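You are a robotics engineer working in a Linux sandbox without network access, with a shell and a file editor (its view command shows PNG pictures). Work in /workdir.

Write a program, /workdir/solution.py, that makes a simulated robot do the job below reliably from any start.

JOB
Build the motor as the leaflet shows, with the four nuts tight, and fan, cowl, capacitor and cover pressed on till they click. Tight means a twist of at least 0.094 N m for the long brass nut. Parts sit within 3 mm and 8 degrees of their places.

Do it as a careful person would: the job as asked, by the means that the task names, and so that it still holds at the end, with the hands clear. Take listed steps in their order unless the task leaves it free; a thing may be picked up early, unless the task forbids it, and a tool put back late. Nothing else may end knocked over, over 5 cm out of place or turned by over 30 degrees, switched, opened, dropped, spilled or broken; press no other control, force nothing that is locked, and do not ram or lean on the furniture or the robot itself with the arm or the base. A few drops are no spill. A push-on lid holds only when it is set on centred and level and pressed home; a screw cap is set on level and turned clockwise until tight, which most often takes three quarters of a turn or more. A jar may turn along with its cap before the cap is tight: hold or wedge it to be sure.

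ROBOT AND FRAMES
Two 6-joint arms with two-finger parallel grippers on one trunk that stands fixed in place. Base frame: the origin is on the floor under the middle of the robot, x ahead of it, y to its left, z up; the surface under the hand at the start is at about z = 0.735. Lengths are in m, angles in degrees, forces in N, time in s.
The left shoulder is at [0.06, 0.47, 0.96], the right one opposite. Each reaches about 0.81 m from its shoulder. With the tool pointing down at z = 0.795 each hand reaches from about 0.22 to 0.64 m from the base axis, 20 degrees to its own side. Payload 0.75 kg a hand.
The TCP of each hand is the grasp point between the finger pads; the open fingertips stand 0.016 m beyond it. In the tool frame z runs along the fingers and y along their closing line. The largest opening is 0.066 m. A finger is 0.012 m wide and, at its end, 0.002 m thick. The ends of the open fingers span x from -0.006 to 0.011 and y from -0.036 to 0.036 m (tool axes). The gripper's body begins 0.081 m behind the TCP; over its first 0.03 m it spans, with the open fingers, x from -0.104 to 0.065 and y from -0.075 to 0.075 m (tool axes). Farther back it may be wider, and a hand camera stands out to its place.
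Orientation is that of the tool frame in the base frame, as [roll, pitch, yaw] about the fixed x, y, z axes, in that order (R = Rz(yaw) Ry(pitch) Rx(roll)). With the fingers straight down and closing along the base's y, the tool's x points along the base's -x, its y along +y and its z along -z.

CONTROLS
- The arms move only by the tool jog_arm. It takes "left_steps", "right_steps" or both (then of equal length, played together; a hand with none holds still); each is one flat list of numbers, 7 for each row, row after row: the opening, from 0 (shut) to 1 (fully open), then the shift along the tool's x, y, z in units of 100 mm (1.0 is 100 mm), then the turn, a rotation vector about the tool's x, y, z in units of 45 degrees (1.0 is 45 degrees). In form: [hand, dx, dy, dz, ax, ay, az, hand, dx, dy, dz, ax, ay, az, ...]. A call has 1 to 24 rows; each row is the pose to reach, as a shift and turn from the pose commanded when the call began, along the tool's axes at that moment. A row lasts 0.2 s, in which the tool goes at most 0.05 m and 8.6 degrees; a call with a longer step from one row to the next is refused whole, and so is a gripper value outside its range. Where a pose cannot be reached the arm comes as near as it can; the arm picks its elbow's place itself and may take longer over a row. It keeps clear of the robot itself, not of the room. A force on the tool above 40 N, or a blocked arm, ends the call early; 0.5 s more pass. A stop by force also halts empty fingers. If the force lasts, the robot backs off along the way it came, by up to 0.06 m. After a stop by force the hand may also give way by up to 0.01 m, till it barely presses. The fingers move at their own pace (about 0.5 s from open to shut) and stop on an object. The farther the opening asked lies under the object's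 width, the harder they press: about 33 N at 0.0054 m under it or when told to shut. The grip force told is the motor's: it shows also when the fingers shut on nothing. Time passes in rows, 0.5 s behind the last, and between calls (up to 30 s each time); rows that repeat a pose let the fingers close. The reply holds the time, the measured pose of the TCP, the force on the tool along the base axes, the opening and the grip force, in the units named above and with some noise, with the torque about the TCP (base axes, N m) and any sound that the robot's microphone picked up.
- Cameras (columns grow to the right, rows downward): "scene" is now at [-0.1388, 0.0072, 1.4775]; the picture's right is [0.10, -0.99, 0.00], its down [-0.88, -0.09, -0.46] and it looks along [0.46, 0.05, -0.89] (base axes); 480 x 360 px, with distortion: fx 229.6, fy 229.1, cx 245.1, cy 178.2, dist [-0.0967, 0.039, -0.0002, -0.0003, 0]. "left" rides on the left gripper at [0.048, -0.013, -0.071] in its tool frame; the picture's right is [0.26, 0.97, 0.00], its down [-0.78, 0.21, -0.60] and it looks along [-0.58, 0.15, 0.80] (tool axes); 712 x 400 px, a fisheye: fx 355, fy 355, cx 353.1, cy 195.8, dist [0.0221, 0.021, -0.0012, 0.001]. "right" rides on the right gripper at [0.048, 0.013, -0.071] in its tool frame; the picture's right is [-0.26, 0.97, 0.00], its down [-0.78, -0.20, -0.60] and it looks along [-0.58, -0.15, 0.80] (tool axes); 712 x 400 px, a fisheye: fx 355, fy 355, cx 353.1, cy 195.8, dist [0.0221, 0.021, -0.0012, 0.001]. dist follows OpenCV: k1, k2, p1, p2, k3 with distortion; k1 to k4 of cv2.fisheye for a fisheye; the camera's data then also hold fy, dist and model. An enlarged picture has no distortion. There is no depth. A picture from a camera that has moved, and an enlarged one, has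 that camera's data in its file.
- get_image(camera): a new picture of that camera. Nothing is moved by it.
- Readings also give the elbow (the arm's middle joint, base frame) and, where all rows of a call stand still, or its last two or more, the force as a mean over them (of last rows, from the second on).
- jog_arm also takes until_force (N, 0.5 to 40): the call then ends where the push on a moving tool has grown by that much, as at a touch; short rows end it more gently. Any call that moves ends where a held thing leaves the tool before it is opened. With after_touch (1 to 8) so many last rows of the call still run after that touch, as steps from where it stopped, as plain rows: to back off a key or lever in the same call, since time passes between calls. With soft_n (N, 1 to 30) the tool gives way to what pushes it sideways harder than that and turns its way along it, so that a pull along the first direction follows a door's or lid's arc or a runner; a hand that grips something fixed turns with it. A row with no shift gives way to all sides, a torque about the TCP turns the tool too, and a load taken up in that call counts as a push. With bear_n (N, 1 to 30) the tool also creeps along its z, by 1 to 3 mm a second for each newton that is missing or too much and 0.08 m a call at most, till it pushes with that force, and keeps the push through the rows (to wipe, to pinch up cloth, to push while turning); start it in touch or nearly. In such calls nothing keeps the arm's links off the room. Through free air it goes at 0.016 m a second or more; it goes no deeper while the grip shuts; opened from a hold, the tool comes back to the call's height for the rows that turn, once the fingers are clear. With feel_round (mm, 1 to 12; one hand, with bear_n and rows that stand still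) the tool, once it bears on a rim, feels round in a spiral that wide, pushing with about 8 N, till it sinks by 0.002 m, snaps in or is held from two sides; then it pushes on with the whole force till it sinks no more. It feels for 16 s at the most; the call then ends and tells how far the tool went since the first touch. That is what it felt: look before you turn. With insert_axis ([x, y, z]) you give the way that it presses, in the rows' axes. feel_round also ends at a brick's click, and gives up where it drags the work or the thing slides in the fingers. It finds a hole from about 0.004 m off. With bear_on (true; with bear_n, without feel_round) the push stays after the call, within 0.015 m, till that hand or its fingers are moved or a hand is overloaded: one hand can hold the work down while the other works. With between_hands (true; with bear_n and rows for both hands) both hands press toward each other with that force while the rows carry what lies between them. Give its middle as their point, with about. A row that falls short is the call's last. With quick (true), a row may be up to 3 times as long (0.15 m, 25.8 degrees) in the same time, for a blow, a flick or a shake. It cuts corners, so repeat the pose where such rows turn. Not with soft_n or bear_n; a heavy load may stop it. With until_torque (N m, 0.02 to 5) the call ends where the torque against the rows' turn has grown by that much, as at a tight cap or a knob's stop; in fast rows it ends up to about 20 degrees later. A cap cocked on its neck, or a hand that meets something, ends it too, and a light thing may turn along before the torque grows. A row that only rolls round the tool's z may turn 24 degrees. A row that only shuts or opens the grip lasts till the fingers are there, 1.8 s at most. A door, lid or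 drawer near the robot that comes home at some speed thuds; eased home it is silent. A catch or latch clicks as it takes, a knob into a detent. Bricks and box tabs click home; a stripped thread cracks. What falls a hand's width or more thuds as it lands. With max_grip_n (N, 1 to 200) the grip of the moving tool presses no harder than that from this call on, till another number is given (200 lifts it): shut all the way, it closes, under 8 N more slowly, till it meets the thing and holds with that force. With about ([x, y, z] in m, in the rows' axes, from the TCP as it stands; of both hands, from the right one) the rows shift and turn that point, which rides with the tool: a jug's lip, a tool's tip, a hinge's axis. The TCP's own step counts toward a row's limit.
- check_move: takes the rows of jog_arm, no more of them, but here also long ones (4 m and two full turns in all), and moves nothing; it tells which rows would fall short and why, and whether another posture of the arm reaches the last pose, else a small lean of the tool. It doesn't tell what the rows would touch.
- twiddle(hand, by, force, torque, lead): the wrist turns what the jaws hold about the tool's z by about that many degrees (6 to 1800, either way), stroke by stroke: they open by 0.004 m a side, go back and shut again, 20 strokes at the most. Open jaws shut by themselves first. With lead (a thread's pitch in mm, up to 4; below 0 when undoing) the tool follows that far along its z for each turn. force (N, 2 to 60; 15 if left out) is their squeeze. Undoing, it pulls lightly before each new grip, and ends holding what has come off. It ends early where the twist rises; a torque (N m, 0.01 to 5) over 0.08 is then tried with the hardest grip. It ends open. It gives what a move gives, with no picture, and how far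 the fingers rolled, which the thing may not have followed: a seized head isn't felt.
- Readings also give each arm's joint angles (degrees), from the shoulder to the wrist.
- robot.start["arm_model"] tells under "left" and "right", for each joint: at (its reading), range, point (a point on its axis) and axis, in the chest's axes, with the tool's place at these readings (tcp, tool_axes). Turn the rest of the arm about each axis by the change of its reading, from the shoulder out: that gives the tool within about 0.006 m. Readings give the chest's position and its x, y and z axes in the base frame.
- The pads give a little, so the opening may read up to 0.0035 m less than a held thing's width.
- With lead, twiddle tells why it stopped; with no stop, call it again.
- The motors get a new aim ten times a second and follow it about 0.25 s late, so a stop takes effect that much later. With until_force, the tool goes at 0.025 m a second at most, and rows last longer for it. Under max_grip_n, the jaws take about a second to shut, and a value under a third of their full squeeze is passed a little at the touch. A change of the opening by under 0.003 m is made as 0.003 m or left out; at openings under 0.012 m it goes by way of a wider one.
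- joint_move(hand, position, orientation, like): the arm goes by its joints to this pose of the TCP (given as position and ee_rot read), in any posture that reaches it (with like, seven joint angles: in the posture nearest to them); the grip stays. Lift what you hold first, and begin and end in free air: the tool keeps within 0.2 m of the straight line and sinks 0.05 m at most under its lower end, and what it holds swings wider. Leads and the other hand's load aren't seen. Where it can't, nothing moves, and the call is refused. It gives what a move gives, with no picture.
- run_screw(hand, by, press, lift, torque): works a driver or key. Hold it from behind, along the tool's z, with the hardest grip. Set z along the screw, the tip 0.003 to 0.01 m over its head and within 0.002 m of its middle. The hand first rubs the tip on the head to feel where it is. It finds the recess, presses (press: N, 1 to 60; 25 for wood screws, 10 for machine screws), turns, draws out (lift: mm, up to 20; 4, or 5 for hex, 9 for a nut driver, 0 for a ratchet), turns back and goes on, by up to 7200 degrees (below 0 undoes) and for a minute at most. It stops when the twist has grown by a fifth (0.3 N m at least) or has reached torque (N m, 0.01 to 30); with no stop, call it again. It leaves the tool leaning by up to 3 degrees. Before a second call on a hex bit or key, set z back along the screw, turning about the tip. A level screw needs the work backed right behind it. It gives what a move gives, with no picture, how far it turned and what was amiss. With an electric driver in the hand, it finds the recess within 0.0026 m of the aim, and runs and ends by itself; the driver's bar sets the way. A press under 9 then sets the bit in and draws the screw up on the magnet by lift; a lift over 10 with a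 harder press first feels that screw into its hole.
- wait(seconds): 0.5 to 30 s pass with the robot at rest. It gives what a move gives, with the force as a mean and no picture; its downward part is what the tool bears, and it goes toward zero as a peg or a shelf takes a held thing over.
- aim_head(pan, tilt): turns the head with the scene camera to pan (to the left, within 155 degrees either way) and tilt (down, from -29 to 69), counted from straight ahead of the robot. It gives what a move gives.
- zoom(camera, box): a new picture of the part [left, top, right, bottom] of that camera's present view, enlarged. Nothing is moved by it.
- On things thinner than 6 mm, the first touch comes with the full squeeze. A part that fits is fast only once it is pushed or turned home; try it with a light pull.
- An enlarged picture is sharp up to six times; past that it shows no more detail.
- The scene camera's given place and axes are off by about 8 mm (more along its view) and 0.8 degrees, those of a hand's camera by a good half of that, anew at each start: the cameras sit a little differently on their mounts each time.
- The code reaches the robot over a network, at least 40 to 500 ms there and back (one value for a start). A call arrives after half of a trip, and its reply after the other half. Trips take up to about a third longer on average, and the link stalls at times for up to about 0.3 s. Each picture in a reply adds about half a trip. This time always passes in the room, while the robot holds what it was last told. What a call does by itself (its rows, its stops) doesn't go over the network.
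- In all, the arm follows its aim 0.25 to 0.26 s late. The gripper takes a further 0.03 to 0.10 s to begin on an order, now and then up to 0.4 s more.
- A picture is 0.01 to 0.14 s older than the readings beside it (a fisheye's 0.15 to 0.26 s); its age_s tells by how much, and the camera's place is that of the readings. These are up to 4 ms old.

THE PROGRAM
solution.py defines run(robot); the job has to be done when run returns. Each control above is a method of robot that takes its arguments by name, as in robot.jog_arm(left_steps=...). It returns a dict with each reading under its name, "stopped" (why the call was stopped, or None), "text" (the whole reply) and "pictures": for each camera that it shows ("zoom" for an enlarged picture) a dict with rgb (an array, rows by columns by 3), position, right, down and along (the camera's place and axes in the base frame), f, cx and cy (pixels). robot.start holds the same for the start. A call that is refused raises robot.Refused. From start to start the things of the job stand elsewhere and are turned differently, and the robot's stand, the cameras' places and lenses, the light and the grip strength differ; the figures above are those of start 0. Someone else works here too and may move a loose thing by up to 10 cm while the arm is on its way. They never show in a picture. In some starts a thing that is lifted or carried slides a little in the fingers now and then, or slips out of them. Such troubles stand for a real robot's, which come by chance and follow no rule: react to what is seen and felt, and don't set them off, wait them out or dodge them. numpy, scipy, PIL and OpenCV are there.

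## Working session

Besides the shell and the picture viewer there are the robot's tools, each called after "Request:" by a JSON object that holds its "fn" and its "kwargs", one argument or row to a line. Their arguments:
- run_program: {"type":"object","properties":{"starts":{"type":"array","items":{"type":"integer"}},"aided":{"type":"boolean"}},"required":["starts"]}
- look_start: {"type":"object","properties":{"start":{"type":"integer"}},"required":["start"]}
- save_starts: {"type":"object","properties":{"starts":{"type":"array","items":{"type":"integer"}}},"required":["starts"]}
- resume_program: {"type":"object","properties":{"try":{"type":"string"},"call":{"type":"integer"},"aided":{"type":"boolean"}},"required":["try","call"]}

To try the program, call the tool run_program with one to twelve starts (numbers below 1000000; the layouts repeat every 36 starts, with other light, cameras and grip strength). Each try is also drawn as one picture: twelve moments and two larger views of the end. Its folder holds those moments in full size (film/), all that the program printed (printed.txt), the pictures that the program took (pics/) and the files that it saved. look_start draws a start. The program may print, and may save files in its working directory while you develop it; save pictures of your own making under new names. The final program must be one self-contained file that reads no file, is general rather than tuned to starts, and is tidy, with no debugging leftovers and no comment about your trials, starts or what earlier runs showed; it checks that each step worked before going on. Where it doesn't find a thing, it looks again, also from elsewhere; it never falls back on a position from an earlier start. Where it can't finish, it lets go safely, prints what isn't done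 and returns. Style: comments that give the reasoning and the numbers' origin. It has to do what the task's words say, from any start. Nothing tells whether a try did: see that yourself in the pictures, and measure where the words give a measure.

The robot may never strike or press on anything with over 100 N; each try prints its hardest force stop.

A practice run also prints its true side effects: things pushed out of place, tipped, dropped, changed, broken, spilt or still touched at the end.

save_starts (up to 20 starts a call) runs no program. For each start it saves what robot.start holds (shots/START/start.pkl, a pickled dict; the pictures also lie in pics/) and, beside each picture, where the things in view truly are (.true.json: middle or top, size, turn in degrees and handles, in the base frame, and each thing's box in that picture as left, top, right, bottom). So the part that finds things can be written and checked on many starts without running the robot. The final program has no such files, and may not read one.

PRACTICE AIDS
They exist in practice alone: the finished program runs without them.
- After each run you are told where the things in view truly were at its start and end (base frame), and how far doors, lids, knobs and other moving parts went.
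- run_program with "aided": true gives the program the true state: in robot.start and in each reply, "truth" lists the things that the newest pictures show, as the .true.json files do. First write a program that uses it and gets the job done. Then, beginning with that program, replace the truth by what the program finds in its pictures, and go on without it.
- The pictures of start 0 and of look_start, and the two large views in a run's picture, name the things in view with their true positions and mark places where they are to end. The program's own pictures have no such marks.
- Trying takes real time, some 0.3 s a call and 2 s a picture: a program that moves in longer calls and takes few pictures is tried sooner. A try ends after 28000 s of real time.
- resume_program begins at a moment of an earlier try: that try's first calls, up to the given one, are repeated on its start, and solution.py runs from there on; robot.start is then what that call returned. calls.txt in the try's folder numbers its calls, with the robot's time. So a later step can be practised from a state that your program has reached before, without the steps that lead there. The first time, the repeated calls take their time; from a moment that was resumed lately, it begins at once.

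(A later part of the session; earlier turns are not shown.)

```bash
cd /workdir; cat src/m3_shapes.py; cat src/m4_arm.py
```

```text
def fingers(width):
    """Both fingers in the tool frame, `width` (m) apart. Only the three sharp outlines of each are edges."""
    shape, h = Shape(), width / MM / 2
    for s in (1, -1):
        shape.line((8.5, s * h, 16), (-1.25, s * h, 16), 10)
        shape.line((-1.25, s * h, 16), (-15.7, s * (h + 3.95), -24), 20)
        shape.line((8.5, s * (h + 2.1), 16), (14.5, s * (h + 15.2), -14), 20)
    return shape


def finger_solids(width):
    shape, h = Shape(), width / 2
    for s in (1, -1):
        # Each face as a normal and a point on it: inner, outer, the two flanks, tip, root.
        faces = [((0, -s, -0.099), (0, s * h, 16 * MM)), ((0, s, 0.437), (0, s * (h + 2.1 * MM), 16 * MM)),
                 ((1, 0, 0.2), (8.5 * MM, 0, 16 * MM)), ((-1, 0, 0.361), (-1.25 * MM, 0, 16 * MM)),
                 ((0, 0, 1), (0, 0, 16 * MM)), ((0, 0, -1), (0, 0, -60 * MM))]
        shape.hulls.append(np.array([[*unit(n), unit(n) @ p] for n, p in faces]))
    return shape


ROD, ROD_TOP, FLANGE_TOP, SEAT_TOP = 28.0, 131.9, 41.65, 51.2
CUP, CUP_TOP, BOX, BOX_TOP = (0, 72.0), 27.85, (0, -69.85), 34.0


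def motor_base():
    shape = Shape().rounded_block(50, 95, 0, 8.1, 2.25, count=20).tube(0, 28, 0, 34)
    shape.loop(rectangle(36.85, 36.85, FLANGE_TOP), 14).loop(rectangle(36.85, 36.85, 34), 10)
    shape.prism(rectangle(36.85, 36.85, 0), 34, FLANGE_TOP)
    for x, y, _ in rectangle(ROD, ROD, 0):
        shape.wall(2.9, FLANGE_TOP + 2, ROD_TOP - 2, (x, y), 14).ring(2, ROD_TOP, (x, y), 10)
        shape.tube(0, 2.9, FLANGE_TOP, ROD_TOP - 1, (x, y))
    for x, y, _ in rectangle(40.05, 84.6, 0):  # bolt heads
        shape.ring(3.75, 11.05, (x, y), 10)
    shape.ring(25.4, 46.75).ring(23.6, 46.75).tube(23.6, 25.4, FLANGE_TOP, 46.75)  # spigot
    shape.ring(16.3, SEAT_TOP).ring(13.1, SEAT_TOP).tube(13.1, 16.3, FLANGE_TOP, SEAT_TOP).ring(6.5, 41.75, count=20)
    shape.ring(15.85, CUP_TOP, CUP, 24).ring(13.8, CUP_TOP, CUP, 24).wall(15.85, 8.1, CUP_TOP, CUP, 5)
    shape.tube(13.8, 15.85, 8.1, CUP_TOP, CUP)
    shape.loop(rectangle(23.6, 17.55, BOX_TOP - 1.4, BOX), 10, 1.4)
    return shape.prism(rectangle(25, 18.95, 0, BOX), 8.1, BOX_TOP - 1.4)


BASE = motor_base()


def hexagon(z):
    return [(7.45 * np.cos(a), 7.45 * np.sin(a), z) for a in np.radians(np.arange(0, 360, 60))]


def nut_shape():
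    shape = Shape().prism(hexagon(0), 0, 18)
    for z in (0, 18):
        shape.loop(hexagon(z), 5).ring(3.35, z, count=18)
    for a, b in zip(hexagon(0), hexagon(18)):
        shape.line(a, b, 7)
    return shape


def rotor_shape():
    shape = Shape().ring(3.75, 127, count=20).ring(5, 125.8, count=20).wall(5, 88, 125, count=20).wall(5, 2, 32, count=12)
    shape.ring(6.9, 85.6, count=20).ring(8.4, 82, count=20).ring(14.25, 81.8).ring(14.4, 38.7).wall(15.4, 44, 77, count=16)
    return shape.tube(0, 5, 1, 125.8).tube(0, 14.25, 38.7, 81.8).tube(0, 15.4, 43.3, 77.3)


def shield_shape():
    shape = Shape().ring(5.9, 24, count=24).ring(25.6, 24).ring(26.6, 23.1).ring(29.9, 16).ring(29.9, 10.3)
    shape.wall(26.6, 16, 23, count=3).tube(5.9, 26.6, 3, 23.1).tube(5.9, 29.9, 10.3, 16).tube(5.9, 16.3, 0, 24)
    for x, y, _ in rectangle(ROD, ROD, 0):
        shape.ring(8, 16, (x, y), 20).ring(3.55, 16, (x, y), 14).ring(8, 10.3, (x, y), 20).tube(3.55, 8, 10.3, 16, (x, y))
    return shape


def fan_shape():
    shape = Shape().ring(25, 1.5, count=60).ring(9, 13.1, count=30).ring(8.05, 14.1, count=30).tube(0, 25, 0, 1.5).tube(0, 9, 0, 13.1)
    for R in (rot_z(blade * 40 * DEG) for blade in range(9)):
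        for side in (0.9, -0.9):
            shape.line(R @ [10, side, 12.4], R @ [24.8, side, 12.4], 5)
        shape.line(R @ [24.8, 0, 2], R @ [24.8, 0, 12.4], 3).prism(np.array(rectangle(7.9, 0.9, 0, (16.9, 0))) @ R.T, 0, 12.4)
    return shape


def cowl_shape():
    shape = Shape().ring(30, 0, count=60).wall(30, 0, 33, count=14).tube(27, 30, 0, 33).tube(0, 30, 31, 33)
    for r in (30, 27, 23.3, 21, 17.8, 15.5, 12.3, 10.1, 6.9):  # the grille
        shape.ring(r, 32.95, count=int(1.5 * r))
    return shape


def spring_shape():
    """A thin ring with three waves."""
    shape, a = Shape().tube(8.6, 12.7, 0.5, 1.5), np.arange(60) * 6 * DEG
    for r, wave in ((12.68, 0.47), (8.58, 0.40)):
        shape.edge(np.c_[r * np.cos(a), r * np.sin(a), 1 + wave * np.cos(3 * a)],
                    np.c_[-r * np.sin(a), r * np.cos(a), -3 * wave * np.sin(3 * a)], 0)
    return shape


# Colours as the logarithms of red and of blue over green, less those of the tray's wood (which takes out a
# camera's colour cast); then a tolerance, and the least share of a part's picture that has the colour.
GREY, TEAL, BLACK = (-0.135, 0.265, 0.05, 0.14), (-0.64, 0.19, 0.15, 0.2), (-0.16, 0.33, 0.08, 0.4)
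BRASS, GOLD, ORANGE = (0.22, -0.66, 0.2, 0.2), (0.05, -0.35, 0.1, 0.15), (0.5, -0.5, 0.15, 0.2)
BLUE_BAND = (-0.37, 0.82, 0.17, 0.04)


class Kind:
    """A kind of part, its frame at the middle of its foot.

    `fold`: its symmetry about z (0 if round). `grip`: the height of the fingertips when they hold it; if it is
    `flat`, that of their lower corners. `holds`: the ways to take it, each as the hand's heading (degrees, None
    for any), the width between the pads and how far ahead of the axis they touch. `squeeze`: the grip force.
    `weight`: in N, where it matters. `lies`: it can rest on its side.
    """

    def __init__(self, name, shape, colour, radius, height, grip, holds, fold=0, flat=False, squeeze=200, weight=0.0, lies=False):
        self.name, self.shape, self.colour, self.holds, self.fold = name, shape, colour, holds, fold
        self.flat, self.squeeze, self.weight, self.lies = flat, squeeze, weight, lies
        self.radius, self.height, self.grip = radius * MM, height * MM, grip * MM
        self.middle, self.size = np.array([0, 0, self.height / 2]), np.hypot(self.radius, self.height / 2)
        round_ = np.arange(0, 360, 22.5) * DEG
        self.hull = np.vstack([shape.edges[shape.edges[:, 6] == 0, :3], shape.outline((0, 0, 1))[0]]
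                              + [np.c_[x + r * np.cos(round_), y + r * np.sin(round_), np.full(16, z)]
                                 for x, y, _, r, low, high in shape.tubes for z in (low, high)])


SPRING = Kind("wave spring", spring_shape(), GOLD, 13, 2, -1.5, [(None, 25.4, 0)], fold=3, flat=True, squeeze=12)
BEARING = Kind("bearing", Shape().ring(12.75, 8, count=50).ring(11.05, 8, count=50).ring(7.07, 8).ring(5.85, 8, count=30)
               .ring(5.15, 7.25, count=30).ring(12.9, 0.6, count=50).wall(12.9, 1, 7.5, count=5).tube(5.15, 12.9, 0.6, 7.9),
               GREY, 13, 8, 4.8, [(None, 25.8, 0)], flat=True, squeeze=20)
STATOR = Kind("stator", Shape().ring(30, 72, count=70).ring(28, 72).ring(27, 71, count=60).ring(30, 0, count=70).ring(17.2, 56)
              .wall(30, 0, 72, count=24).tube(27, 30, 0, 71).tube(17.2, 27, 14, 56),
              TEAL, 30, 72, 62, [(None, 60, 0)], weight=4.3, lies=True)
ROTOR = Kind("rotor", rotor_shape(), GREY, 15.5, 127, 112, [(None, 10, 0)], weight=2.2, lies=True)
SHIELD = Kind("top end shield", shield_shape(), GREY, 47.6, 24, 18.5, [(None, 53.2, 0)], fold=4, flat=True)
WASHER = Kind("washer", Shape().ring(7.35, 2).ring(3.55, 2, count=30).ring(7.5, 0.2).tube(3.55, 7.4, 0.2, 2),
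              GREY, 7.5, 2, -1.5, [(None, 15, 0)], flat=True, squeeze=12)
NUT = Kind("nut", nut_shape(), BRASS, 7.5, 18, 11.5, [(0, 12.9, 0)], fold=6, lies=True)
SLINGER = Kind("slinger ring", Shape().ring(10, 5, count=50).ring(5.9, 5, count=30).ring(5.05, 4.3, count=30).ring(10, 0.1, count=50)
               .wall(10, 0, 5, count=3).tube(5.05, 10, 0.1, 5), ORANGE, 10, 5, 1.5, [(None, 20, 0)], flat=True, squeeze=12)
# Of nine blades none are opposite, so the fan is taken by one of them.
FAN = Kind("fan", fan_shape(), GREY, 25, 14, 4.5, [(180, 1.8, -23.5)], fold=9, flat=True)
COWL = Kind("cowl", cowl_shape(), TEAL, 30, 33, 24, [(None, 60, 0)], squeeze=20, lies=True)
CAPACITOR = Kind("capacitor", Shape().ring(10.95, 52.3).ring(12.5, 50.9).ring(12.5, 40).ring(12.5, 30.1).ring(12.5, 1.5)
                 .wall(12.5, 2, 50, count=20).tube(0, 12.5, 1.5, 50.9),
                 BLUE_BAND, 12.5, 52.3, 40, [(None, 25, 0)], squeeze=20, lies=True)
COVER = Kind("cover", Shape().rounded_block(24.9, 18.9, 6.4, 16.4, 1.2, count=14).loop(rectangle(21.3, 15.3, 0.3), 8)
             .prism(rectangle(21.3, 15.3, 0), 0.3, 6.4), BLACK, 31, 16.4, 9.5, [(0, 37.8, 0), (90, 49.8, 0)], fold=2, flat=True, squeeze=20)
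KIT = {STATOR: 1, COWL: 1, COVER: 1, SHIELD: 1, FAN: 1, ROTOR: 1, CAPACITOR: 1, NUT: 4, BEARING: 2, SLINGER: 1, SPRING: 1, WASHER: 4}


class Part:
    def __init__(self, kind, T):
        self.kind, self.pose, self.fitted = kind, T, False

    @property
    def middle(self):
        return apply(self.pose, self.kind.middle)


# The kit's tray, 12 mm thick, with its holders at fixed places about the motor (mm).
TRAY, TABLE, TABLE_FRONT = ((-175, -440), (155, 440)), -12 * MM, -230 * MM
NESTS = [(SPRING, (-125, 160, 8)), (BEARING, (-125, 220, 6)), (BEARING, (-125, 280, 6)), (SLINGER, (85, 280, 6))]
NESTS += [(WASHER, (-130, -150 - 48 * k, 8)) for k in range(4)]
ROTOR_STAND = (-26, 277)


def fixtures():
    shape = Shape().tube(5.4, 19, 0, 34.6, ROTOR_STAND)
    for kind, (x, y, z) in NESTS:
        if kind in (SPRING, WASHER):
            shape.prism(rectangle(kind.radius / MM + 6, 0.42 * kind.radius / MM, 0, (x, y)), 0, z)
        else:
            shape.tube(0, 6, 0, z, (x, y))
    for y in (435, -435):  # handles
        shape.prism(rectangle(72, 10, 0, (-10, y)), 0, 40)
    return shape


FIXTURES = fixtures()
# The tray's solid ends a little under its top, so that it hides nothing that lies on it.
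TRAY_SHAPE = Shape().loop(rectangle(165, 440, 0, (-10, 0)), 60).prism(rectangle(163, 438, 0, (-10, 0)), -12, -1.5)
# ---------------------------------------------------------------- the arms
# All poses from here on are in the bench frame: origin on the motor's axis at the tray's top, axes
# along the motor base's edges.

class Trouble(Exception):
    """A step did not go as planned."""


class Link:
    """The robot, with its latest readings."""

    def __init__(self, robot):
        self.robot, self.readings = robot, robot.start

    def call(self, control, **arguments):
        try:
            reply = getattr(self.robot, control)(**arguments)
        except self.robot.Refused as refusal:
            raise Trouble(f"{control} was refused: {refusal}") from refusal
        if "left_position" in reply:
            self.readings = reply
        odd = {k: v for k, v in reply.items() if k not in self.robot.start and k != "truth" and not any(w in k for w in ("allow a turn", "it has an f", "mean force"))}  # DEV
        if odd: print("   !", control, odd)  # DEV
        return reply

    def picture(self, camera, box=None):
        if box is None:
            return self.call("get_image", camera=camera)["pictures"][camera]
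        return self.call("zoom", camera=camera, box=[int(round(x)) for x in box])["pictures"]["zoom"]


class Geometry:
    """Where a hand truly is for given joint readings.

    The readings are off by a constant for each joint; besides, the arm's foot and the fingers sit a
    little beside their nominal places. These 18 numbers are fitted to views of the motor base.
    """

    SPREAD = np.r_[[3 * DEG] * 6, [15 * MM] * 3, 0.6 * DEG, 0.6 * DEG, 2 * DEG, [1 * MM] * 3, [0.4 * DEG] * 3]

    def __init__(self, side, stand):
        self.side, self.stand, self.fixes = side, stand, []
        self._set(np.zeros(18))

    def _set(self, numbers):
        self.numbers, shoulder = numbers, pose(SHOULDER[self.side])
        self.foot = self.stand @ nudged(shoulder, numbers[6:12]) @ inverse(shoulder)
        self.tip = nudged(np.eye(4), numbers[12:])

    def tool(self, q):
        return self.foot @ forward(self.side, q + self.numbers[:6]) @ self.tip

    def joints(self, T):
        q = joints_for(self.side, inverse(self.foot) @ T @ inverse(self.tip))
        return None if q is None else q - self.numbers[:6]

    def add_fix(self, q, T):
        """Refit with one more observation: the tool was at T when the joints read q."""
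        self.fixes.append((q, T))
        weight = np.ones(len(self.fixes))

        def misses(numbers):
            self._set(numbers)
            # A fix is good to about 0.2 mm and 0.06 degrees.
            return np.array([difference(self.tool(a), b) for a, b in self.fixes]) / np.repeat([0.2 * MM, 0.06 * DEG], 3)

        numbers = self.numbers
        for round_ in range(4):
            now = misses(numbers)
            if round_ > 1 and len(self.fixes) > 3:
                weight = 1 / (1 + (now ** 2).mean(1) / 4)
            J = np.stack([(misses(numbers + d) - now) / 1e-6 for d in 1e-6 * np.eye(18)], -1) * weight[:, None, None]
            J, now = J.reshape(-1, 18), (now * weight[:, None]).ravel()
            numbers = numbers - np.linalg.solve(J.T @ J + np.diag(self.SPREAD ** -2), J.T @ now + numbers / self.SPREAD ** 2)
        self._set(numbers)


class Arm:
    """One arm, moved in terms of its joints, because that is where its friction acts."""

    # A joint stays put until its command is this far ahead (half the dead band, measured by reversing it).
    PLAY = np.array([0.30, 0.72, 0.42, 0.08, 0.09, 0.22]) * DEG
    STIFFNESS = np.array([43, 140, 170, 60, 70, 10])  # N m per radian
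    FIRMNESS = np.array([43, 270, 230, 90, 100, 13])
    JAWS = 0.066

    def __init__(self, link, side, stand):
        self.link, self.side, self.geometry = link, side, Geometry(side, stand)
        self.aim, self.way, self.opening = self.q, np.zeros(6), 1.0
        self.offset = np.zeros(3)  # what the last fine approach had to add to its command
        self.lens = View(link.robot.start["pictures"][side])
        self.given_eye = inverse(self.read) @ self.lens.given
        self.eye = self.given_eye  # the camera's true pose in the tool frame
        self.load, self.held = None, None  # the part in the fingers, and its pose in the tool frame

    def reading(self, name):
        return self.link.readings[f"{self.side}_{name}"]

    @property
    def read(self):
        return pose(self.reading("position"), Rotation.from_euler("xyz", self.reading("ee_rot"), degrees=True).as_matrix())

    @property
    def q(self):
        return joints_for(self.side, self.read)

    @property
    def tool(self):
        return self.geometry.tool(self.q)

    @property
    def width(self):
        return self.reading("gripper_width")

    @property
    def borne(self):
        """The upward force on the tool."""
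        return self.reading("contact_force")[2]

    def sag(self, q, weight=None):
        """The middle of each joint's dead band: how far gravity pulls it from its command (fitted to readings)."""
        weight = (self.load.kind.weight if self.load else 0) if weight is None else weight
        upper, fore = np.sin(q[1] + CRANK), np.sin(q[1] + q[2])
        J, R = jacobian(self.side, q), forward(self.side, q)[:3, :3]
        hand, housing = (-np.cross(J[3:].T, R[:, k])[:, 2] for k in (2, 0))
        own = (np.array([0, 0.97 * upper + 0.52 * fore, 0.62 * fore, 0, 0, 0])
               + hand * [0, 0.07, 0.13, 0.31, 0.35, 0] + housing * [0, 0, 0, -0.12, 0, 0.53])
        return own * DEG - weight * J[2] / self.STIFFNESS

    def send(self, aims, openings=None, **options):
        """Command the joints through `aims`, a row or more each; returns why the move was stopped, if it was."""
        path, jaws = [self.aim], [self.opening]
        for aim, opening in zip(aims, openings or [self.opening] * len(aims)):
            step = difference(forward(self.side, aim), forward(self.side, path[-1]))
            parts = 1 + int(max(np.linalg.norm(step[:3]) / 0.046, np.linalg.norm(step[3:]) / (8.4 * DEG)))
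            path += list(np.linspace(path[-1], aim, parts + 1)[1:])
            jaws += [opening] * parts
        for first in range(1, len(path), 24):
            back = inverse(forward(self.side, path[first - 1]))
            steps = [difference(back @ forward(self.side, aim), np.eye(4)) for aim in path[first:first + 24]]
            rows = [float(x) for opening, step in zip(jaws[first:], steps)
                    for x in (opening, *step[:3] / 0.1, *step[3:] / (45 * DEG))]
            reply = self.link.call("jog_arm", **{self.side + "_steps": rows}, **options)
            self.aim, self.opening = path[first + len(steps) - 1], jaws[first + len(steps) - 1]
            if reply["stopped"]:
                self.aim, self.way = self.q, np.zeros(6)
                return reply["stopped"]
        return None

    def drive(self, aims, openings=None):
        """As send, where no stop is expected."""
        stopped = self.send(aims, openings)
        if stopped:
            raise Trouble(f"the {self.side} arm was stopped: {stopped}")

    def aims_for(self, path, before=None):
        """Commands that lead each joint by its play in the direction that it is to go."""
        aims, before = [], self.q if before is None else before
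        for q in path:
            self.way = np.where(np.abs(q - before) > 0.008 * DEG, np.sign(q - before), self.way)
            aims.append(q - self.sag(q) + self.PLAY * self.way)
            before = q
        return aims

    def follow(self, path, hold=0):
        """Move along a list of joint angles."""
        aims = self.aims_for(path)
        self.drive(aims + aims[-1:] * hold)

    def postures(self, poses):
        path = [self.geometry.joints(T) for T in poses]
        if any(q is None for q in path):
            raise Trouble(f"out of the {self.side} arm's reach")
        return path

    def swing(self, q, hold=0):
        """Go to joint angles `q`, slowly at both ends, so that the arm neither flings its load nor overshoots."""
        start = self.q
        poses = [forward(self.side, a) for a in np.linspace(start, q, 6)]
        steps = np.array([difference(a, b) for a, b in zip(poses[1:], poses)])
        rows = 2 + int(1.3 * max(np.linalg.norm(steps[:, :3], axis=1).sum() / 0.046,
                                 np.linalg.norm(steps[:, 3:], axis=1).sum() / (8.2 * DEG)))
        self.follow([start + (q - start) * share for share in eased(rows)], hold)

    def glide(self, T, step=15 * MM, hold=0):
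        """Go to T along a straight line, in rows of about `step` metres."""
        start = self.tool
        way = difference(T, start)
        rows = 1 + int(max(np.linalg.norm(way[:3]) / step, np.linalg.norm(way[3:]) / (5 * DEG)))
        self.follow(self.postures([blend(start, T, share) for share in eased(rows)]), hold)

    def run_along(self, T, way, stations):
        """Pass through T shifted by each of `stations` (mm) along `way`; the first is where the hand is meant to be now."""
        path = self.postures([shifted(T, self.offset + station * MM * way) for station in stations])
        # A joint that hardly moves gets little lead, or it would be pulled along.
        self.way = np.tanh((path[-1] - path[0]) / abs(stations[-1] - stations[0]) / (0.006 * DEG))
        self.drive([q - self.sag(q) + self.PLAY * self.way for q in path[1:]])

    def close_in(self, T, point, way=UP, within=0.6 * MM, depth_counts=0.0):
        """Bring `point` (tool frame) to where it is with the tool at T, coming from the direction `way`.

        Small corrections from rest drown in the joints' friction. So the hand comes on a slight slant that keeps
        every big joint going one way, learns its offset on the first half, and starts over if it ends too far off.
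        """
        target = apply(T, point)
        aside = np.cross(UP, unit((target - apply(self.geometry.foot, SHOULDER[self.side])) * [1, 1, 0]))
        across = unit(np.cross(aside, way))
        slants = [way + 0.11 * (aside * (1 if (apply(self.tool, point) - target) @ aside > 0 else -1) + k * across) for k in (0, 1, -1)]
        end, *starts = self.postures([T] + [shifted(T, 12 * MM * slant) for slant in slants])
        slant = slants[np.argmax([min(2 * abs(q - end)[1], abs(q - end)[2], 0.9 * DEG) for q in starts])]
        self.offset = np.zeros(3)
        for attempt in range(4):
            self.glide(shifted(T, self.offset + 26 * MM * slant), 10 * MM)
            self.run_along(T, slant, (26, 22.5, 19.5, 17, 15, 14))
            first = apply(self.tool, point) - target - 14 * MM * slant
            if attempt == 0:
                self.offset -= 0.6 * first
            self.run_along(T, slant, (14, 11, 8.5, 6, 4, 2.3, 1, 0))
            miss = apply(self.tool, point) - target
            self.link.robot.note("close_in", first=first, miss=miss, axes=np.array([aside, across, way]), slant=slant, q=self.q, side=self.side, attempt=attempt, offset=self.offset.copy())  # DEV
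            if miss @ way > 7 * MM:
                self.glide(shifted(T, 26 * MM * slant), 10 * MM)
                raise Trouble(f"something is in the {self.side} hand's way")
            if np.linalg.norm(miss - (1 - depth_counts) * (miss @ way) * way) < within * (1 + attempt / 3):
                return
            self.offset -= 0.5 * miss

    def bear(self, point, force):
        """Command the joints so far past their angles that `point` (tool frame) presses down with `force` newtons."""
        q = self.q
        J, lever = jacobian(self.side, q), forward(self.side, q)[:3, :3] @ point
        torque = -force * (J[2] + np.cross(J[3:].T, lever)[:, 2])
        self.way = np.clip(torque / self.FIRMNESS / self.PLAY, -1, 1)
        aim = q - self.sag(q, 0) + torque / self.FIRMNESS + self.PLAY * self.way
        self.drive(list(np.linspace(self.aim, aim, 4)[1:]) + [aim])
        self.link.robot.note("bear", q=q, aim=aim, point=point, force=force, side=self.side)  # DEV

    def set_jaws(self, width, **options):
        self.opening = float(np.clip(width / self.JAWS, 0, 1))
        return self.send([self.aim], **options)

    def look(self, at=None, size=0.05):
        """A picture from the hand camera: all of it, or an enlarged square of `size` metres about a point."""
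        box = None
        if at is not None:
            lens, (height, width) = self.lens, self.lens.rgb.shape[:2]
            lens.camera = self.tool @ self.eye
            half = float(np.clip(size * lens.pixels_per_metre(at) / 2, width / 12, height / 2 - 1))
            middle = np.clip(lens.project(at)[0], half, [width - half, height - half])
            box = [*(middle - half), *(middle + half)]
        view = View(self.link.picture(self.side, box))
        view.q = joints_for(self.side, view.given @ inverse(self.given_eye))
        view.tool = self.geometry.tool(view.q)
        view.camera = view.tool @ self.eye
        view.blockers = [(finger_solids(self.width), view.tool)]
        return view

    def find_fingers(self):
        """Measure how the camera sits on the hand, from the fingers' outlines at two openings."""
        self.link.call("wait", seconds=0.5)
        items = []
        for width in (self.JAWS, 0.6 * self.JAWS):
            self.set_jaws(width)
            self.link.call("wait", seconds=0.5)
            view = View(self.link.picture(self.side, [180, 40, 530, 390]))
            view.camera = self.given_eye = inverse(self.read) @ view.given
            items.append((view, fingers(self.width)))
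        self.set_jaws(self.JAWS)
        for view, _ in items:
            view.camera = self.given_eye
        guesses = [pose(self.given_eye[:3, 2] * depth * MM) for depth in range(-12, 13, 2)]
        T, _ = seek(*items[0], guesses, 12 * MM, 0.5 * MM, level=False)
        T, agree = fit(items, T, np.repeat([10 * MM, 0.4 * DEG], 3), np.array([2, 1.5, 1, 0.6, 0.4, 0.4]) * MM, np.eye(4))
        self.eye = inverse(T) @ self.given_eye
        return agree


def eased(rows):
    """Shares of a way for each of so many rows: a slow start and a slow end."""
    t = np.arange(1, rows + 1) / rows
    return t - 0.3 * np.sin(2 * np.pi * t) / (2 * np.pi) - 0.25 * np.sin(4 * np.pi * t) / (4 * np.pi)
```

```bash
cd /workdir; cat src/m5_plan.py | head -290
```

```text
# ---------------------------------------------------------------- room for the hand

FINGERTIP = np.array([3.6, 0, 16]) * MM  # midway between the fingers' ends, in the tool frame
# Joint ranges with a margin; the elbow and the wrist's pitch are kept off their straight, singular positions.
LIMITS = np.array([[-170, -95, 26, -165, 10, -165], [170, 70, 160, 165, 112, 165]]) * DEG


def within_limits(q):
    # With the hand rolled over, its housing meets the forearm some 32 degrees sooner.
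    return q is not None and (q >= LIMITS[0]).all() and (q <= LIMITS[1]).all() and q[4] <= LIMITS[1, 4] + 32 * DEG * np.cos(q[5])


def box_points(low, high, spacing):
    axes = [np.linspace(a, b, 2 + int((b - a) / spacing)) for a, b in zip(low, high)]
    grid = np.stack(np.meshgrid(*axes, indexing="ij"), -1).reshape(-1, 3)
    return grid[((grid == low) | (grid == high)).any(1)] * MM


def finger_points():
    """Points on the finger at +y when shut: a wedge that grows toward the hand."""
    points = []
    for back in np.r_[0:20:2.5, 20:98:4]:
        grown = min(back, 68)
        x0, x1, y0, y1 = min(-3, -1.25 - 0.39 * grown), max(10.5, 8.5 + 0.24 * grown), 0.099 * grown, 2.1 + 0.437 * grown
        xs, ys = np.linspace(x0, x1, 3 + int((x1 - x0) / 4)), np.linspace(y0, y1, 2 + int((y1 - y0) / 4))
        points += [(x, y, 16 - back) for x in xs for y in ys if x in (x0, x1) or y in (y0, y1)]
    return np.array(points) * MM


FINGER_POINTS = finger_points()
# Rail, camera and the housing opposite it, as the robot's description bounds them.
BODY_POINTS = np.vstack([box_points((-28, -75, -111), (28, 75, -81), 6), box_points((28, -23, -105), (65, 23, -68), 6),
                         box_points((-104, -24, -135), (-28, 24, -84), 10), box_points((-35, -35, -230), (35, 35, -111), 18)])


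def hand_points(width):
    finger = FINGER_POINTS + [0, width / 2, 0]
    return np.vstack([finger, finger * [1, -1, 1], BODY_POINTS])


def floor_under(points, margin=3 * MM):
    on_tray = (points[..., :2] > np.array(TRAY[0]) * MM - margin) & (points[..., :2] < np.array(TRAY[1]) * MM + margin)
    return np.where(on_tray.all(-1), 0, TABLE)


class Bench:
    """What stands where."""

    def __init__(self, stand):
        self.parts = []
        self.base = np.eye(4)  # the motor base's pose; it creeps on the tray while it is worked on
        self.ceiling = TABLE  # during a search, anything may stand anywhere up to this height
        # The robot's own platform overhangs the near edge (the robot keeps 15 mm off it); the leaflet stands behind.
        self.fixed = [(BASE, self.base), (FIXTURES, np.eye(4)), (Shape().prism(rectangle(300, 900, 0, (-107, 0)), 770, 848), stand),
                      (Shape().prism(rectangle(50, 500, 0, (50, 0)), -20, 400), pose([0.25, 0, 0], rot_y(12 * DEG)))]

    def solids(self, but=()):
        return [(BASE, self.base)] + [(p.kind.shape, p.pose) for p in self.parts if p not in but]

    def loose(self, kind=None):
        return [p for p in self.parts if not p.fitted and kind in (None, p.kind)]

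    def missing(self, kind):
        return KIT[kind] - sum(part.kind is kind for part in self.parts)

    def motor(self, but=()):
        """The base with all that is fitted, as one shape in the bench frame."""
        shape = Shape().add(BASE, self.base)
        for part in self.parts:
            if part.fitted and part not in but:
                shape.add(part.kind.shape, part.pose)
        return shape

    def shift_motor(self, X):
        self.base[:] = X @ self.base
        for part in self.parts:
            if part.fitted:
                part.pose = X @ part.pose

    def room(self, points, but=(), floor=True):
        """The least distance from points to anything on the bench; 30 mm stands for any more."""
        gap = min(30 * MM, (points[:, 2] - np.maximum(floor_under(points), self.ceiling)).min() if floor else np.inf)
        low = points[points[:, 2] < 0.2]
        for shape, T in self.fixed:
            gap = min(gap, shape.distance(apply(inverse(T), low), gap).min(initial=gap))
        for part in self.parts:
            if part not in but:
                near = low[np.linalg.norm(low - part.middle, axis=1) < part.kind.size + gap]
                if len(near):
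                    gap = min(gap, part.kind.shape.distance(apply(inverse(part.pose), near), gap).min())
        return gap


# ---------------------------------------------------------------- choosing grasps

def azimuth(arm, point):
    way = point - apply(arm.geometry.foot, SHOULDER[arm.side])
    return np.arctan2(way[1], way[0])


def rest_joints(side):
    """The hand drawn back to its own side, above everything and out of the head camera's way."""
    return joints_for(side, pose(SHOULDER[side] + [0.28, 0, 0.10], tool_axes(0, 0)))


def lies(T):
    return tilt_of(T) > 60 * DEG


class Grasp:
    """The tool's pose in a part's frame, with the pads' distance when shut on it and when open.

    `twist` turns the part's frame as it rests into its frame as it is held.
    """

    def __init__(self, kind, heading, lean, width, ahead, height, twist=np.eye(4), cost=0.0):
        R = tool_axes(heading, lean)
        if kind.flat:  # a leaning finger touches with its lower corner, so that little of it reaches below the grip
            self.pad = FINGERTIP + [4.4 * MM * min(1, lean / (25 * DEG)), 0, 0]
        else:  # square to a round part's axis, the fingertips have to pass its widest place
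            self.pad = FINGERTIP - UP * (4 if width < 40 * MM else 1.5) * MM * np.clip((abs(np.sin(lean)) - 0.75) / 0.2, 0, 1)
        self.tool = pose(rot_z(heading) @ [ahead, 0, height] - R @ self.pad, R)
        self.heading, self.lean, self.width, self.height, self.twist, self.cost = heading, lean, width, height, twist, cost
        self.style = (lean, width, ahead, height)
        self.wide = min(Arm.JAWS, width + (6 if kind is FAN else 12) * MM)
        self.loose = min(Arm.JAWS, width + 5 * MM)


def grasps(kind, T, makeshift):
    """The grasps that come at a part at T from above: the usual ones, or else makeshifts for a part in a bad place."""
    holds, heights, twists = kind.holds, [kind.grip], [np.eye(4)]
    leans = np.arange(0, 61 if tilt_of(T) < 5 * DEG else 91, 2.5 if makeshift else 5)
    if lies(T):
        leans = np.arange(-150, 151, 5 if makeshift else 10)
        if kind is not ROTOR:  # held near its middle, it does not swing
            heights = [0.65 * kind.height, 0.5 * kind.height][:1 + makeshift]
        if kind is NUT:  # it lies on a flat, so it is taken across the corners; and either end may be the top
            holds, twists = [(30, 14.9, 0)], [np.eye(4), pose([0, 0, kind.height], rot_x(np.pi))]
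    elif kind is NUT and T[2, 3] < TABLE / 2 and makeshift:  # on the table it may stand close to the tray's edge
        heights = [15 * MM]
    elif T[2, 3] < 4 * MM:  # off its holder, a thin ring cannot be reached under
        heights = [max(kind.grip, 0.4 * MM)]
    if makeshift and not lies(T):
        if kind in (COVER, NUT):  # the jaws square it up as they shut
            twists = [pose(R=rot_z(angle * DEG)) for angle in (-20, -10, 0, 10, 20)]
        elif not kind.fold or kind is SHIELD:  # friction holds it by a chord on the near side, up to 14 degrees off
            holds = [(None, width * np.cos(angle), -width / 2 * np.sin(angle)) for _, width, _ in holds for angle in np.array([0, 7, 14]) * DEG]
    for (heading, width, ahead), lean, twist in itertools.product(holds, leans * DEG, twists):
        for turn in (np.arange(0, 360, 7.5 if heading is None else 360 / kind.fold) + (heading or 0)) * DEG:
            up = T[2, :3] @ twist[:3, :3] @ tool_axes(turn, lean)
            if up[2] < -0.45 and abs(up[1]) < (0.15 if lies(T) else 0.45):
                cost = (max(np.arccos(min(-up[2], 1)), 0 if lies(T) else lean) / (30 * DEG)) ** 2
                cost += makeshift * (1 + (3 * abs(yaw_of(twist)) if twist[2, 2] > 0 else 0) + (30 * -ahead / width if heading is None else 0))
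                yield from (Grasp(kind, turn, lean, width * MM, ahead * MM, height, twist, cost) for height in heights)


def backed(T, by):
    return shifted(T, -by * T[:3, 2])


def strain(arm, poses):
    """How awkward the postures for these tool poses are; infinite if one cannot be reached."""
    worst = 0.0
    for T in poses:
        q = arm.geometry.joints(T)
        if not within_limits(q):
            return np.inf
        # The hand follows its command badly near the shoulder's stop, with a nearly straight elbow or wrist, and
        # with a much rolled forearm.
        _, shoulder, elbow, roll, pitch, spin = q / DEG
        worst = max(worst, max(0, shoulder - 67) / 2 + max(0, 52 - elbow) / 11 + max(0, 34 - elbow) / 6
                    + max(0, 30 - pitch) / 12 + (roll / 70) ** 2 + (spin / 160) ** 2)
    return worst


def can_lift(arm, q, weight):
    """The shoulder's motor is at its limit when gravity pulls the joint 2.5 degrees from its command."""
    return q is not None and (not weight or arm.sag(q, weight)[1] < 2.45 * DEG)


def crowding(gap, enough, least):
    return np.inf if gap < least else 6 * max(0, 1 - gap / enough) ** 2


LOOK_FROM = 45 * MM  # how far the open hand stands back from a part to look at it


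def approach(bench, arm, part, T, grasp):
    """The cost of getting the open hand round a part to T, and whether it has to come straight down for that."""
    hand = hand_points(grasp.wide)
    at_grasp = apply(T, hand)
    # The finger's points lie 2 mm outside its true corners, so they may seem to touch the floor.
    if ((at_grasp[:, 2] - floor_under(at_grasp)).min() < (-2 if part.kind.flat else 0.5 - 2.5 * np.sin(tilt_of(T))) * MM
            or part.kind.shape.distance(apply(grasp.tool, hand)).min() < 1.5 * MM):
        return np.inf, False

    def cramp(poses):
        return max(crowding(bench.room(apply(X, hand), [part], floor=False), 10 * MM, 2.5 * MM) + strain(arm, [X]) for X in poses)

    there = cramp([T, shifted(T, 15 * MM * UP)])
    if there == np.inf:
        return there, False
    return min((max(there, cramp([backed(T, LOOK_FROM / 2), backed(T, LOOK_FROM)])), False),
               (max(there, cramp([shifted(T, 30 * MM * UP)])) + 2.5, True))


def way_out(bench, arm, part, T, grasp):
    """The shortest level shift after which a part taken with the tool at T can be raised, or None.

    A heavy part far out has to be drawn nearer first, and one beside the robot's platform away from it.
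    """
    points = np.vstack([hand_points(grasp.width)[::2], apply(inverse(grasp.tool), part.kind.hull)])

    def clear(shifts):
        return all(bench.room(apply(shifted(T, shift), points), [part], floor=False) > 2 * MM for shift in shifts)

    for far in np.arange(0, 201, 20) * MM:
        for turn in np.array([180, 160, 200, 135, 225, 90, 270, 45, 315, 0] if far else [0]) * DEG:
            shift = rot_z(azimuth(arm, T[:3, 3]) + turn) @ [far, 0, 0]
            q = arm.geometry.joints(shifted(T, shift + 25 * MM * UP))
            if (within_limits(q) and can_lift(arm, q, part.kind.weight)
                    and clear(shift * gone / far + 15 * MM * UP for gone in np.arange(20 * MM, far + MM, 10 * MM))
                    and clear(shift + height * MM * UP for height in (40, 70, 100))):
                return shift
    return None


def place_crowding(bench, part, grasp, poses, rise):
    hand = hand_points(grasp.loose)
    gap = 30 * MM
    # The fingertips may end just above what the part sits on, so the test begins a little higher.
    for T, height in itertools.product(poses, np.linspace(3.5 * MM, rise, 2 + int(rise / (20 * MM)))):
        gap = min(gap, bench.room(apply(shifted(T, height * UP), hand), [part]))
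        if gap < 1 * MM:
            break
    return crowding(gap, 5 * MM, 1 * MM)


class Goal:
    """A place for a part on `site`, with the heights (mm) of its foot: clear of everything, first able to touch,
    where it is let go, and home.

    `caught`: once below this it cannot go astray. `fold`: the symmetry of the fit, as for a Kind. `tamps`: the
    openings (mm) with which fingertips can press on the part. `clicks`: it is a push fit.
    """

    def __init__(self, site, kind, at, clear, entry, release, home, caught=None, fold=0, tamps=(), clicks=False):
        self.site, self.kind, self.at, self.fold = site, kind, np.array(at) * MM, fold
        self.clear, self.entry, self.release, self.home = clear * MM, entry * MM, release * MM, home * MM
        self.caught = (max(entry - 2.5, release + 2) if caught is None else caught) * MM
        self.tamps, self.clicks = tamps, clicks
        self.part = None  # the part that has been let go here

    def pose(self, z, R=np.eye(3)):
        return self.site @ set_down(self.kind, R, self.at, z)

    def attitudes(self, grasp):
        """The ways in which the part may be turned here, each with a cost."""
        yaws = np.arange(0, 360, 360 / self.fold) * DEG if self.fold else np.arange(0, 360, 7.5) * DEG - grasp.heading
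        return [(0.0, rot_z(yaw)) for yaw in yaws]

    def prospect(self, R):
        """What is still to be done for a part that is left here."""
        return 0.0


class Spot(Goal):
    """A free place on the tray where a part is set down, to be taken up again with a better grip.

    `outlook` gives the cost of going on from a resting pose.
    """

    def __init__(self, kind, at, lying, outlook):
        super().__init__(np.eye(4), kind, at / MM, 25, 0, 0, 0)
        self.lying, self.outlook, self.known = lying, outlook, {}

    def attitudes(self, grasp):
        # Let go at up to 0.6 of the angle at which it would tip over, a part rocks back upright.
        most = min(0.6 * np.arctan(min(self.kind.radius, 30 * MM) / (self.kind.height / 2)), 30 * DEG) * (self.kind is not NUT)
        tips = [(0, np.pi / 2), (0, -np.pi / 2)] if self.lying else [(3 * share ** 2, share * most) for share in {0, 0.5, 1} if most or not share]
        hinge = unit(grasp.tool[:3, 1] * [1, 1, 0])
        return [(cost, rot_z(yaw - grasp.heading) @ rot(hinge * tip)) for cost, tip in tips
                for yaw in np.arange(0, 360, 30 if self.lying else 15) * DEG]

    def rest(self, R):
        """The pose in which the part ends when let go in the attitude R."""
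        return self.pose(0, on_side(self.kind, np.arctan2(R[1, 2], R[0, 2])) if self.lying else rot_z(yaw_of(R)))

    def prospect(self, R):
        key = round(np.arctan2(R[1, 2], R[0, 2]) / (30 * DEG)) % 12 if self.lying else 0
```

```bash
cd /workdir; cat src/m5_plan.py | tail -n +291
```

```text
            self.known[key] = self.outlook(self.rest(R))


class Plan:
    """A way to move a part: it is taken (`from_above`, or along the fingers), drawn out by `drag` and left at `goal`
    in the attitude R."""

    def __init__(self, cost, part=None, goal=None, arm=None, grasp=None, R=None, from_above=False, drag=None):
        self.cost, self.part, self.goal, self.arm, self.grasp, self.R = cost, part, goal, arm, grasp, R
        self.from_above, self.drag = from_above, drag

    def __bool__(self):
        return bool(self.cost < np.inf)


def cheapest(plans):
    return min(plans, key=lambda plan: plan.cost, default=Plan(np.inf))


def plan_placing(bench, arm, part, grasp, goal, sweep=0.0):
    """The best way to leave a part at a goal, given how it is held; there it is to be turned clockwise by `sweep`."""
    options = []
    for cost, R in goal.attitudes(grasp):
        heights = [goal.release] + [goal.home] * (sweep > 0)
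        there = [goal.pose(z, rot_z(-turn) @ R) @ grasp.tool for turn in sorted({0, sweep / 2, sweep}) for z in heights]
        above = goal.pose(goal.clear, R) @ grasp.tool
        cost += 2 * strain(arm, there + [above])
        if cost < np.inf:
            options.append((cost + 3 * (not can_lift(arm, arm.geometry.joints(above), part.kind.weight)), R, there))
    best = Plan(np.inf)
    for cost, R, there in sorted(options, key=lambda option: option[0]):
        if cost >= best.cost:
            break
        cost += place_crowding(bench, part, grasp, there, goal.clear - goal.release)
        if cost < best.cost:
            best = cheapest([best, Plan(cost + goal.prospect(R), part, goal, arm, grasp, R)])
    return best


def plan_touch(bench, arms, goal, sweep=0.0):
    """The best way to get at the part that has been left at a goal."""
    kind, best = goal.kind, Plan(np.inf)
    heading, width, ahead = kind.holds[0]
    for lean, arm in itertools.product(np.arange(0, 61, 5) * DEG, arms):
        grasp = Grasp(kind, (heading or 0) * DEG, lean, width * MM, ahead * MM, kind.grip, cost=(lean / (30 * DEG)) ** 2)
        if grasp.cost < best.cost:
            plan = plan_placing(bench, arm, goal.part, grasp, goal, sweep)
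            plan.cost += grasp.cost
            best = cheapest([best, plan])
    return best


def plan_move(bench, arms, part, start, goal, makeshift=False):
    """The best way to take a part from the pose `start` to a goal in one go."""
    options, placings, best = [], {}, Plan(np.inf)
    for grasp in grasps(part.kind, start, makeshift):
        T = start @ grasp.twist @ grasp.tool
        options += [(grasp.cost + strain(arm, [T]), arm, grasp, T) for arm in arms]
    for least, arm, grasp, T in sorted(options, key=lambda option: option[0]):
        # Grasps that differ only by a turn which the goal allows are set down alike.
        key = (arm, grasp.style, round(grasp.heading / DEG, 1) % (360 / goal.fold) if goal.fold else 0)
        if least + (placings[key].cost if key in placings else 0) >= best.cost:
            continue
        cost, from_above = approach(bench, arm, part, T, grasp)
        if cost + grasp.cost >= best.cost:
            continue
        if key not in placings:
            placings[key] = plan_placing(bench, arm, part, grasp, goal)
        placing = placings[key]
        cost += grasp.cost + placing.cost
        drag = way_out(bench, arm, part, T, grasp) if cost < best.cost else None
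        if drag is not None:
            R = placing.R @ rot_z(placing.grasp.heading - grasp.heading)
            best = cheapest([best, Plan(cost + np.linalg.norm(drag) / (60 * MM), part, goal, arm, grasp, R, from_above, drag)])
    return best


def free_spots(bench, part, arms):
    """Places on the tray with room for a part and a leaning hand: the best near each arm, and the best for both."""
    grid = np.array([(x, y, 15) for x in range(-130, 121, 20) for y in range(-380, 381, 20)]) * MM
    room = np.min([shape.distance(apply(inverse(T), grid), 0.2) for shape, T in bench.solids([part]) + bench.fixed[1:3]], axis=0)
    room = np.minimum(room, np.minimum(grid[:, :2] - np.array(TRAY[0]) * MM, np.array(TRAY[1]) * MM - grid[:, :2]).min(1) + 15 * MM)
    # A hand that points down is at ease about 0.42 m from its shoulder.
    unease = [((np.linalg.norm((grid - apply(arm.geometry.foot, SHOULDER[arm.side]))[:, :2], axis=1) - 0.42) / 0.1) ** 2 for arm in arms]
    tight = np.where(room > part.kind.size + 20 * MM, (np.maximum(0, part.kind.size + 70 * MM - room) / (20 * MM)) ** 2, np.inf)
    picks = {np.argmin(tight + cost) for cost in unease + [np.max(unease, axis=0)]}
    return [grid[k, :2] for k in picks if tight[k] < np.inf]


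def plan_via_spot(bench, arms, part, goal, plan_to):
    """The best of the plans that `plan_to` gives for free spots, counting what then remains to reach the goal."""
    def onward(T):
        return 3 + (plan_move(bench, arms, part, T, goal).cost if goal else 0)

    def standing(at):
        return Spot(part.kind, at, False, onward)

    def lying(at):
        def outlook(T):
            cost = onward(T)
            return cost if cost < np.inf or not stands else 3 + plan_move(bench, arms, part, T, standing(at)).cost
        return Spot(part.kind, at, True, outlook)

    spots, stands = free_spots(bench, part, arms), part.kind is not ROTOR  # the rotor cannot stand on its tip
    best = cheapest(plan_to(standing(at)) for at in spots if stands)
    for at in spots:
        if part.kind.lies and not best:
            best = plan_to(lying(at))
    return best


def plan_part(bench, arms, part, goal, good_enough):
    """The first move that brings a part to a goal: straight there if that is easy, else by way of a free spot."""
    best = Plan(np.inf)
    for makeshift in (False, True):
        def plan_to(target):
            return plan_move(bench, arms, part, part.pose, target, makeshift)

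        if goal and best.cost > good_enough:
            best = cheapest([best, plan_to(goal)])
        if best.cost > good_enough:
            staged = plan_via_spot(bench, arms, part, goal, plan_to)
            best = staged if staged.cost < best.cost - 1 else best
        good_enough += 6
    return best


def plan_job(bench, arms, parts, goal):
    """The first move toward getting one of the parts to a goal, be it to clear a neighbour out of the way."""
    best = cheapest(plan_move(bench, arms, part, part.pose, goal) for part in parts)
    for part in parts:
        if best.cost > 12:
            best = cheapest([best, plan_part(bench, arms, part, goal, 12)])
    for part, other in itertools.product(parts, bench.loose()):
        if not best and other is not part and np.linalg.norm(other.middle - part.middle) < 0.15:
            bench.parts.remove(other)
            helps = plan_part(bench, arms, part, goal, 30)
            bench.parts.append(other)
            if helps:
                best = plan_part(bench, arms, other, None, 12)
    return best


# ---------------------------------------------------------------- ways through the air

def drawn_in(arm, T):
    """Joint angles for T, or for the nearest pose toward the shoulder to which the arm can lift its load."""
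    toward = rot_z(azimuth(arm, T[:3, 3])) @ [1, 0, 0]
    for back in np.arange(0, 200, 10) * MM:
        q = arm.geometry.joints(shifted(T, -back * toward))
        if can_lift(arm, q, arm.load.kind.weight if arm.load else 0) and q[2] > LIMITS[0, 2]:
            return q
    return None


def route(bench, arm, goal, points, but=()):
    """Joint angles to swing through, so that `points` (tool frame) get to `goal` well clear of everything."""
    start, tool = arm.q, arm.geometry.tool
    ends = [apply(tool(q), points) for q in (start, goal)]
    ends_room = [bench.room(P, but) for P in ends]

    def spare(a, b):
        moved = np.linalg.norm(apply(tool(a), points) - apply(tool(b), points), axis=1).max()
        least = np.inf
        for q in np.linspace(a, b, 3 + int(moved / (12 * MM)))[1:-1]:
            P = apply(tool(q), points)
            # In a fast swing the hand strays by 15 mm; near the ends it is slow, and may be as near as the ends are.
            needed = min(15 * MM, *(room - 1 * MM + 0.15 * np.linalg.norm(P - end, axis=1).max() for room, end in zip(ends_room, ends)))
            least = min(least, bench.room(P, but) - needed)
            if least < -10 * MM:
                break
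        return least

    def raised(q, lowest, height):
        return drawn_in(arm, shifted(tool(q), (height - lowest) * UP)) if height > lowest + 10 * MM else None

    lows = [P[:, 2].min() for P in ends]
    best = (-np.inf, None)
    for height in (0, 60 * MM, 110 * MM, 160 * MM, 200 * MM):
        vias = [raised(q, low, height) for q, low in zip((start, goal), lows)]
        path = [start] + [q for q in vias if q is not None] + [goal]
        room = min(spare(a, b) for a, b in zip(path, path[1:]))
        if room >= 0:
            return path[1:]
        best = max(best, (room, path[1:]), key=lambda option: option[0])
    if best[0] < -6 * MM:
        raise Trouble(f"no clear way for the {arm.side} hand")
    return best[1]


# ---------------------------------------------------------------- places to look from

def arm_points(arm, q=None):
    """A thinned-out cloud of an arm's hand and forearm."""
    q = arm.q if q is None else q
    tool = arm.geometry.tool(q)
    wrist = apply(tool, [0, 0, -WRIST_TO_TCP])
    back = -rot_z(q[0]) @ rot_y(q[1] + q[2]) @ UP * FOREARM
    return np.vstack([apply(tool, hand_points(arm.JAWS)[::12]), wrist + np.linspace(0, 1, 12)[:, None] * back])


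def apart(A, B):
    return np.sqrt(((A[:, None] - B) ** 2).sum(-1).min())


def viewpoint(bench, arm, part, blockers=(), keep_off=None, beside=None):
    """Joint angles from which the hand camera sees a part well, or None.

    `keep_off`: points to stay away from. `beside`: another eye, from whose line of sight this one is to differ.
    """
    middle, options, hand = part.middle, [], hand_points(arm.JAWS)[::2]
    toward = azimuth(arm, middle)
    blockers = [(shape, inverse(T)) for shape, T in [*bench.solids([part]), *blockers]]
    for turn, steep, far in itertools.product(np.arange(-75, 76, 15) * DEG, np.arange(20, 71, 10) * DEG, (0.15, 0.19, 0.24)):
        sight = rot_z(toward + turn) @ [np.sin(steep), 0, -np.cos(steep)]
        eye = middle - sight * (far + part.kind.size)
        postures = []
        for off_axis in np.array([18, 30, 42]) * DEG:  # the camera sees between the fingers from 5 to 60 degrees
            R = tool_axes(toward + turn, steep - off_axis)
            T = pose(eye - R @ arm.eye[:3, 3], R)
            postures.append((strain(arm, [T]), off_axis, T))
        cost, _, T = min(postures, key=lambda posture: posture[:2])
        if cost < np.inf:
            cost = 0.4 * cost + 8 * far + np.abs(arm.geometry.joints(T) - arm.q).max() / 4
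            if beside is not None:
                cost += 4 * (sight @ unit(middle - beside)) ** 2
            options.append((cost, T, eye))
    best = (np.inf, None)
    for cost, T, eye in sorted(options, key=lambda option: option[0]):
        if cost >= best[0]:
            break
        local = apply(inverse(part.pose), eye)
        P = part.kind.shape.outline(local)[0]
        P = apply(part.pose, P[~part.kind.shape.hides(P, local, 0.1 * MM)])
        hidden = np.any([shape.hides(apply(back, P), apply(back, eye), -0.5 * MM) for shape, back in blockers], axis=0)
        cost += 6 * hidden.mean()
        if cost < best[0] and bench.room(apply(T, hand)) > 20 * MM:
            q = arm.geometry.joints(T)
            if keep_off is None or apart(arm_points(arm, q), keep_off) > 55 * MM:
                best = (cost, q)
    return best[1]
```

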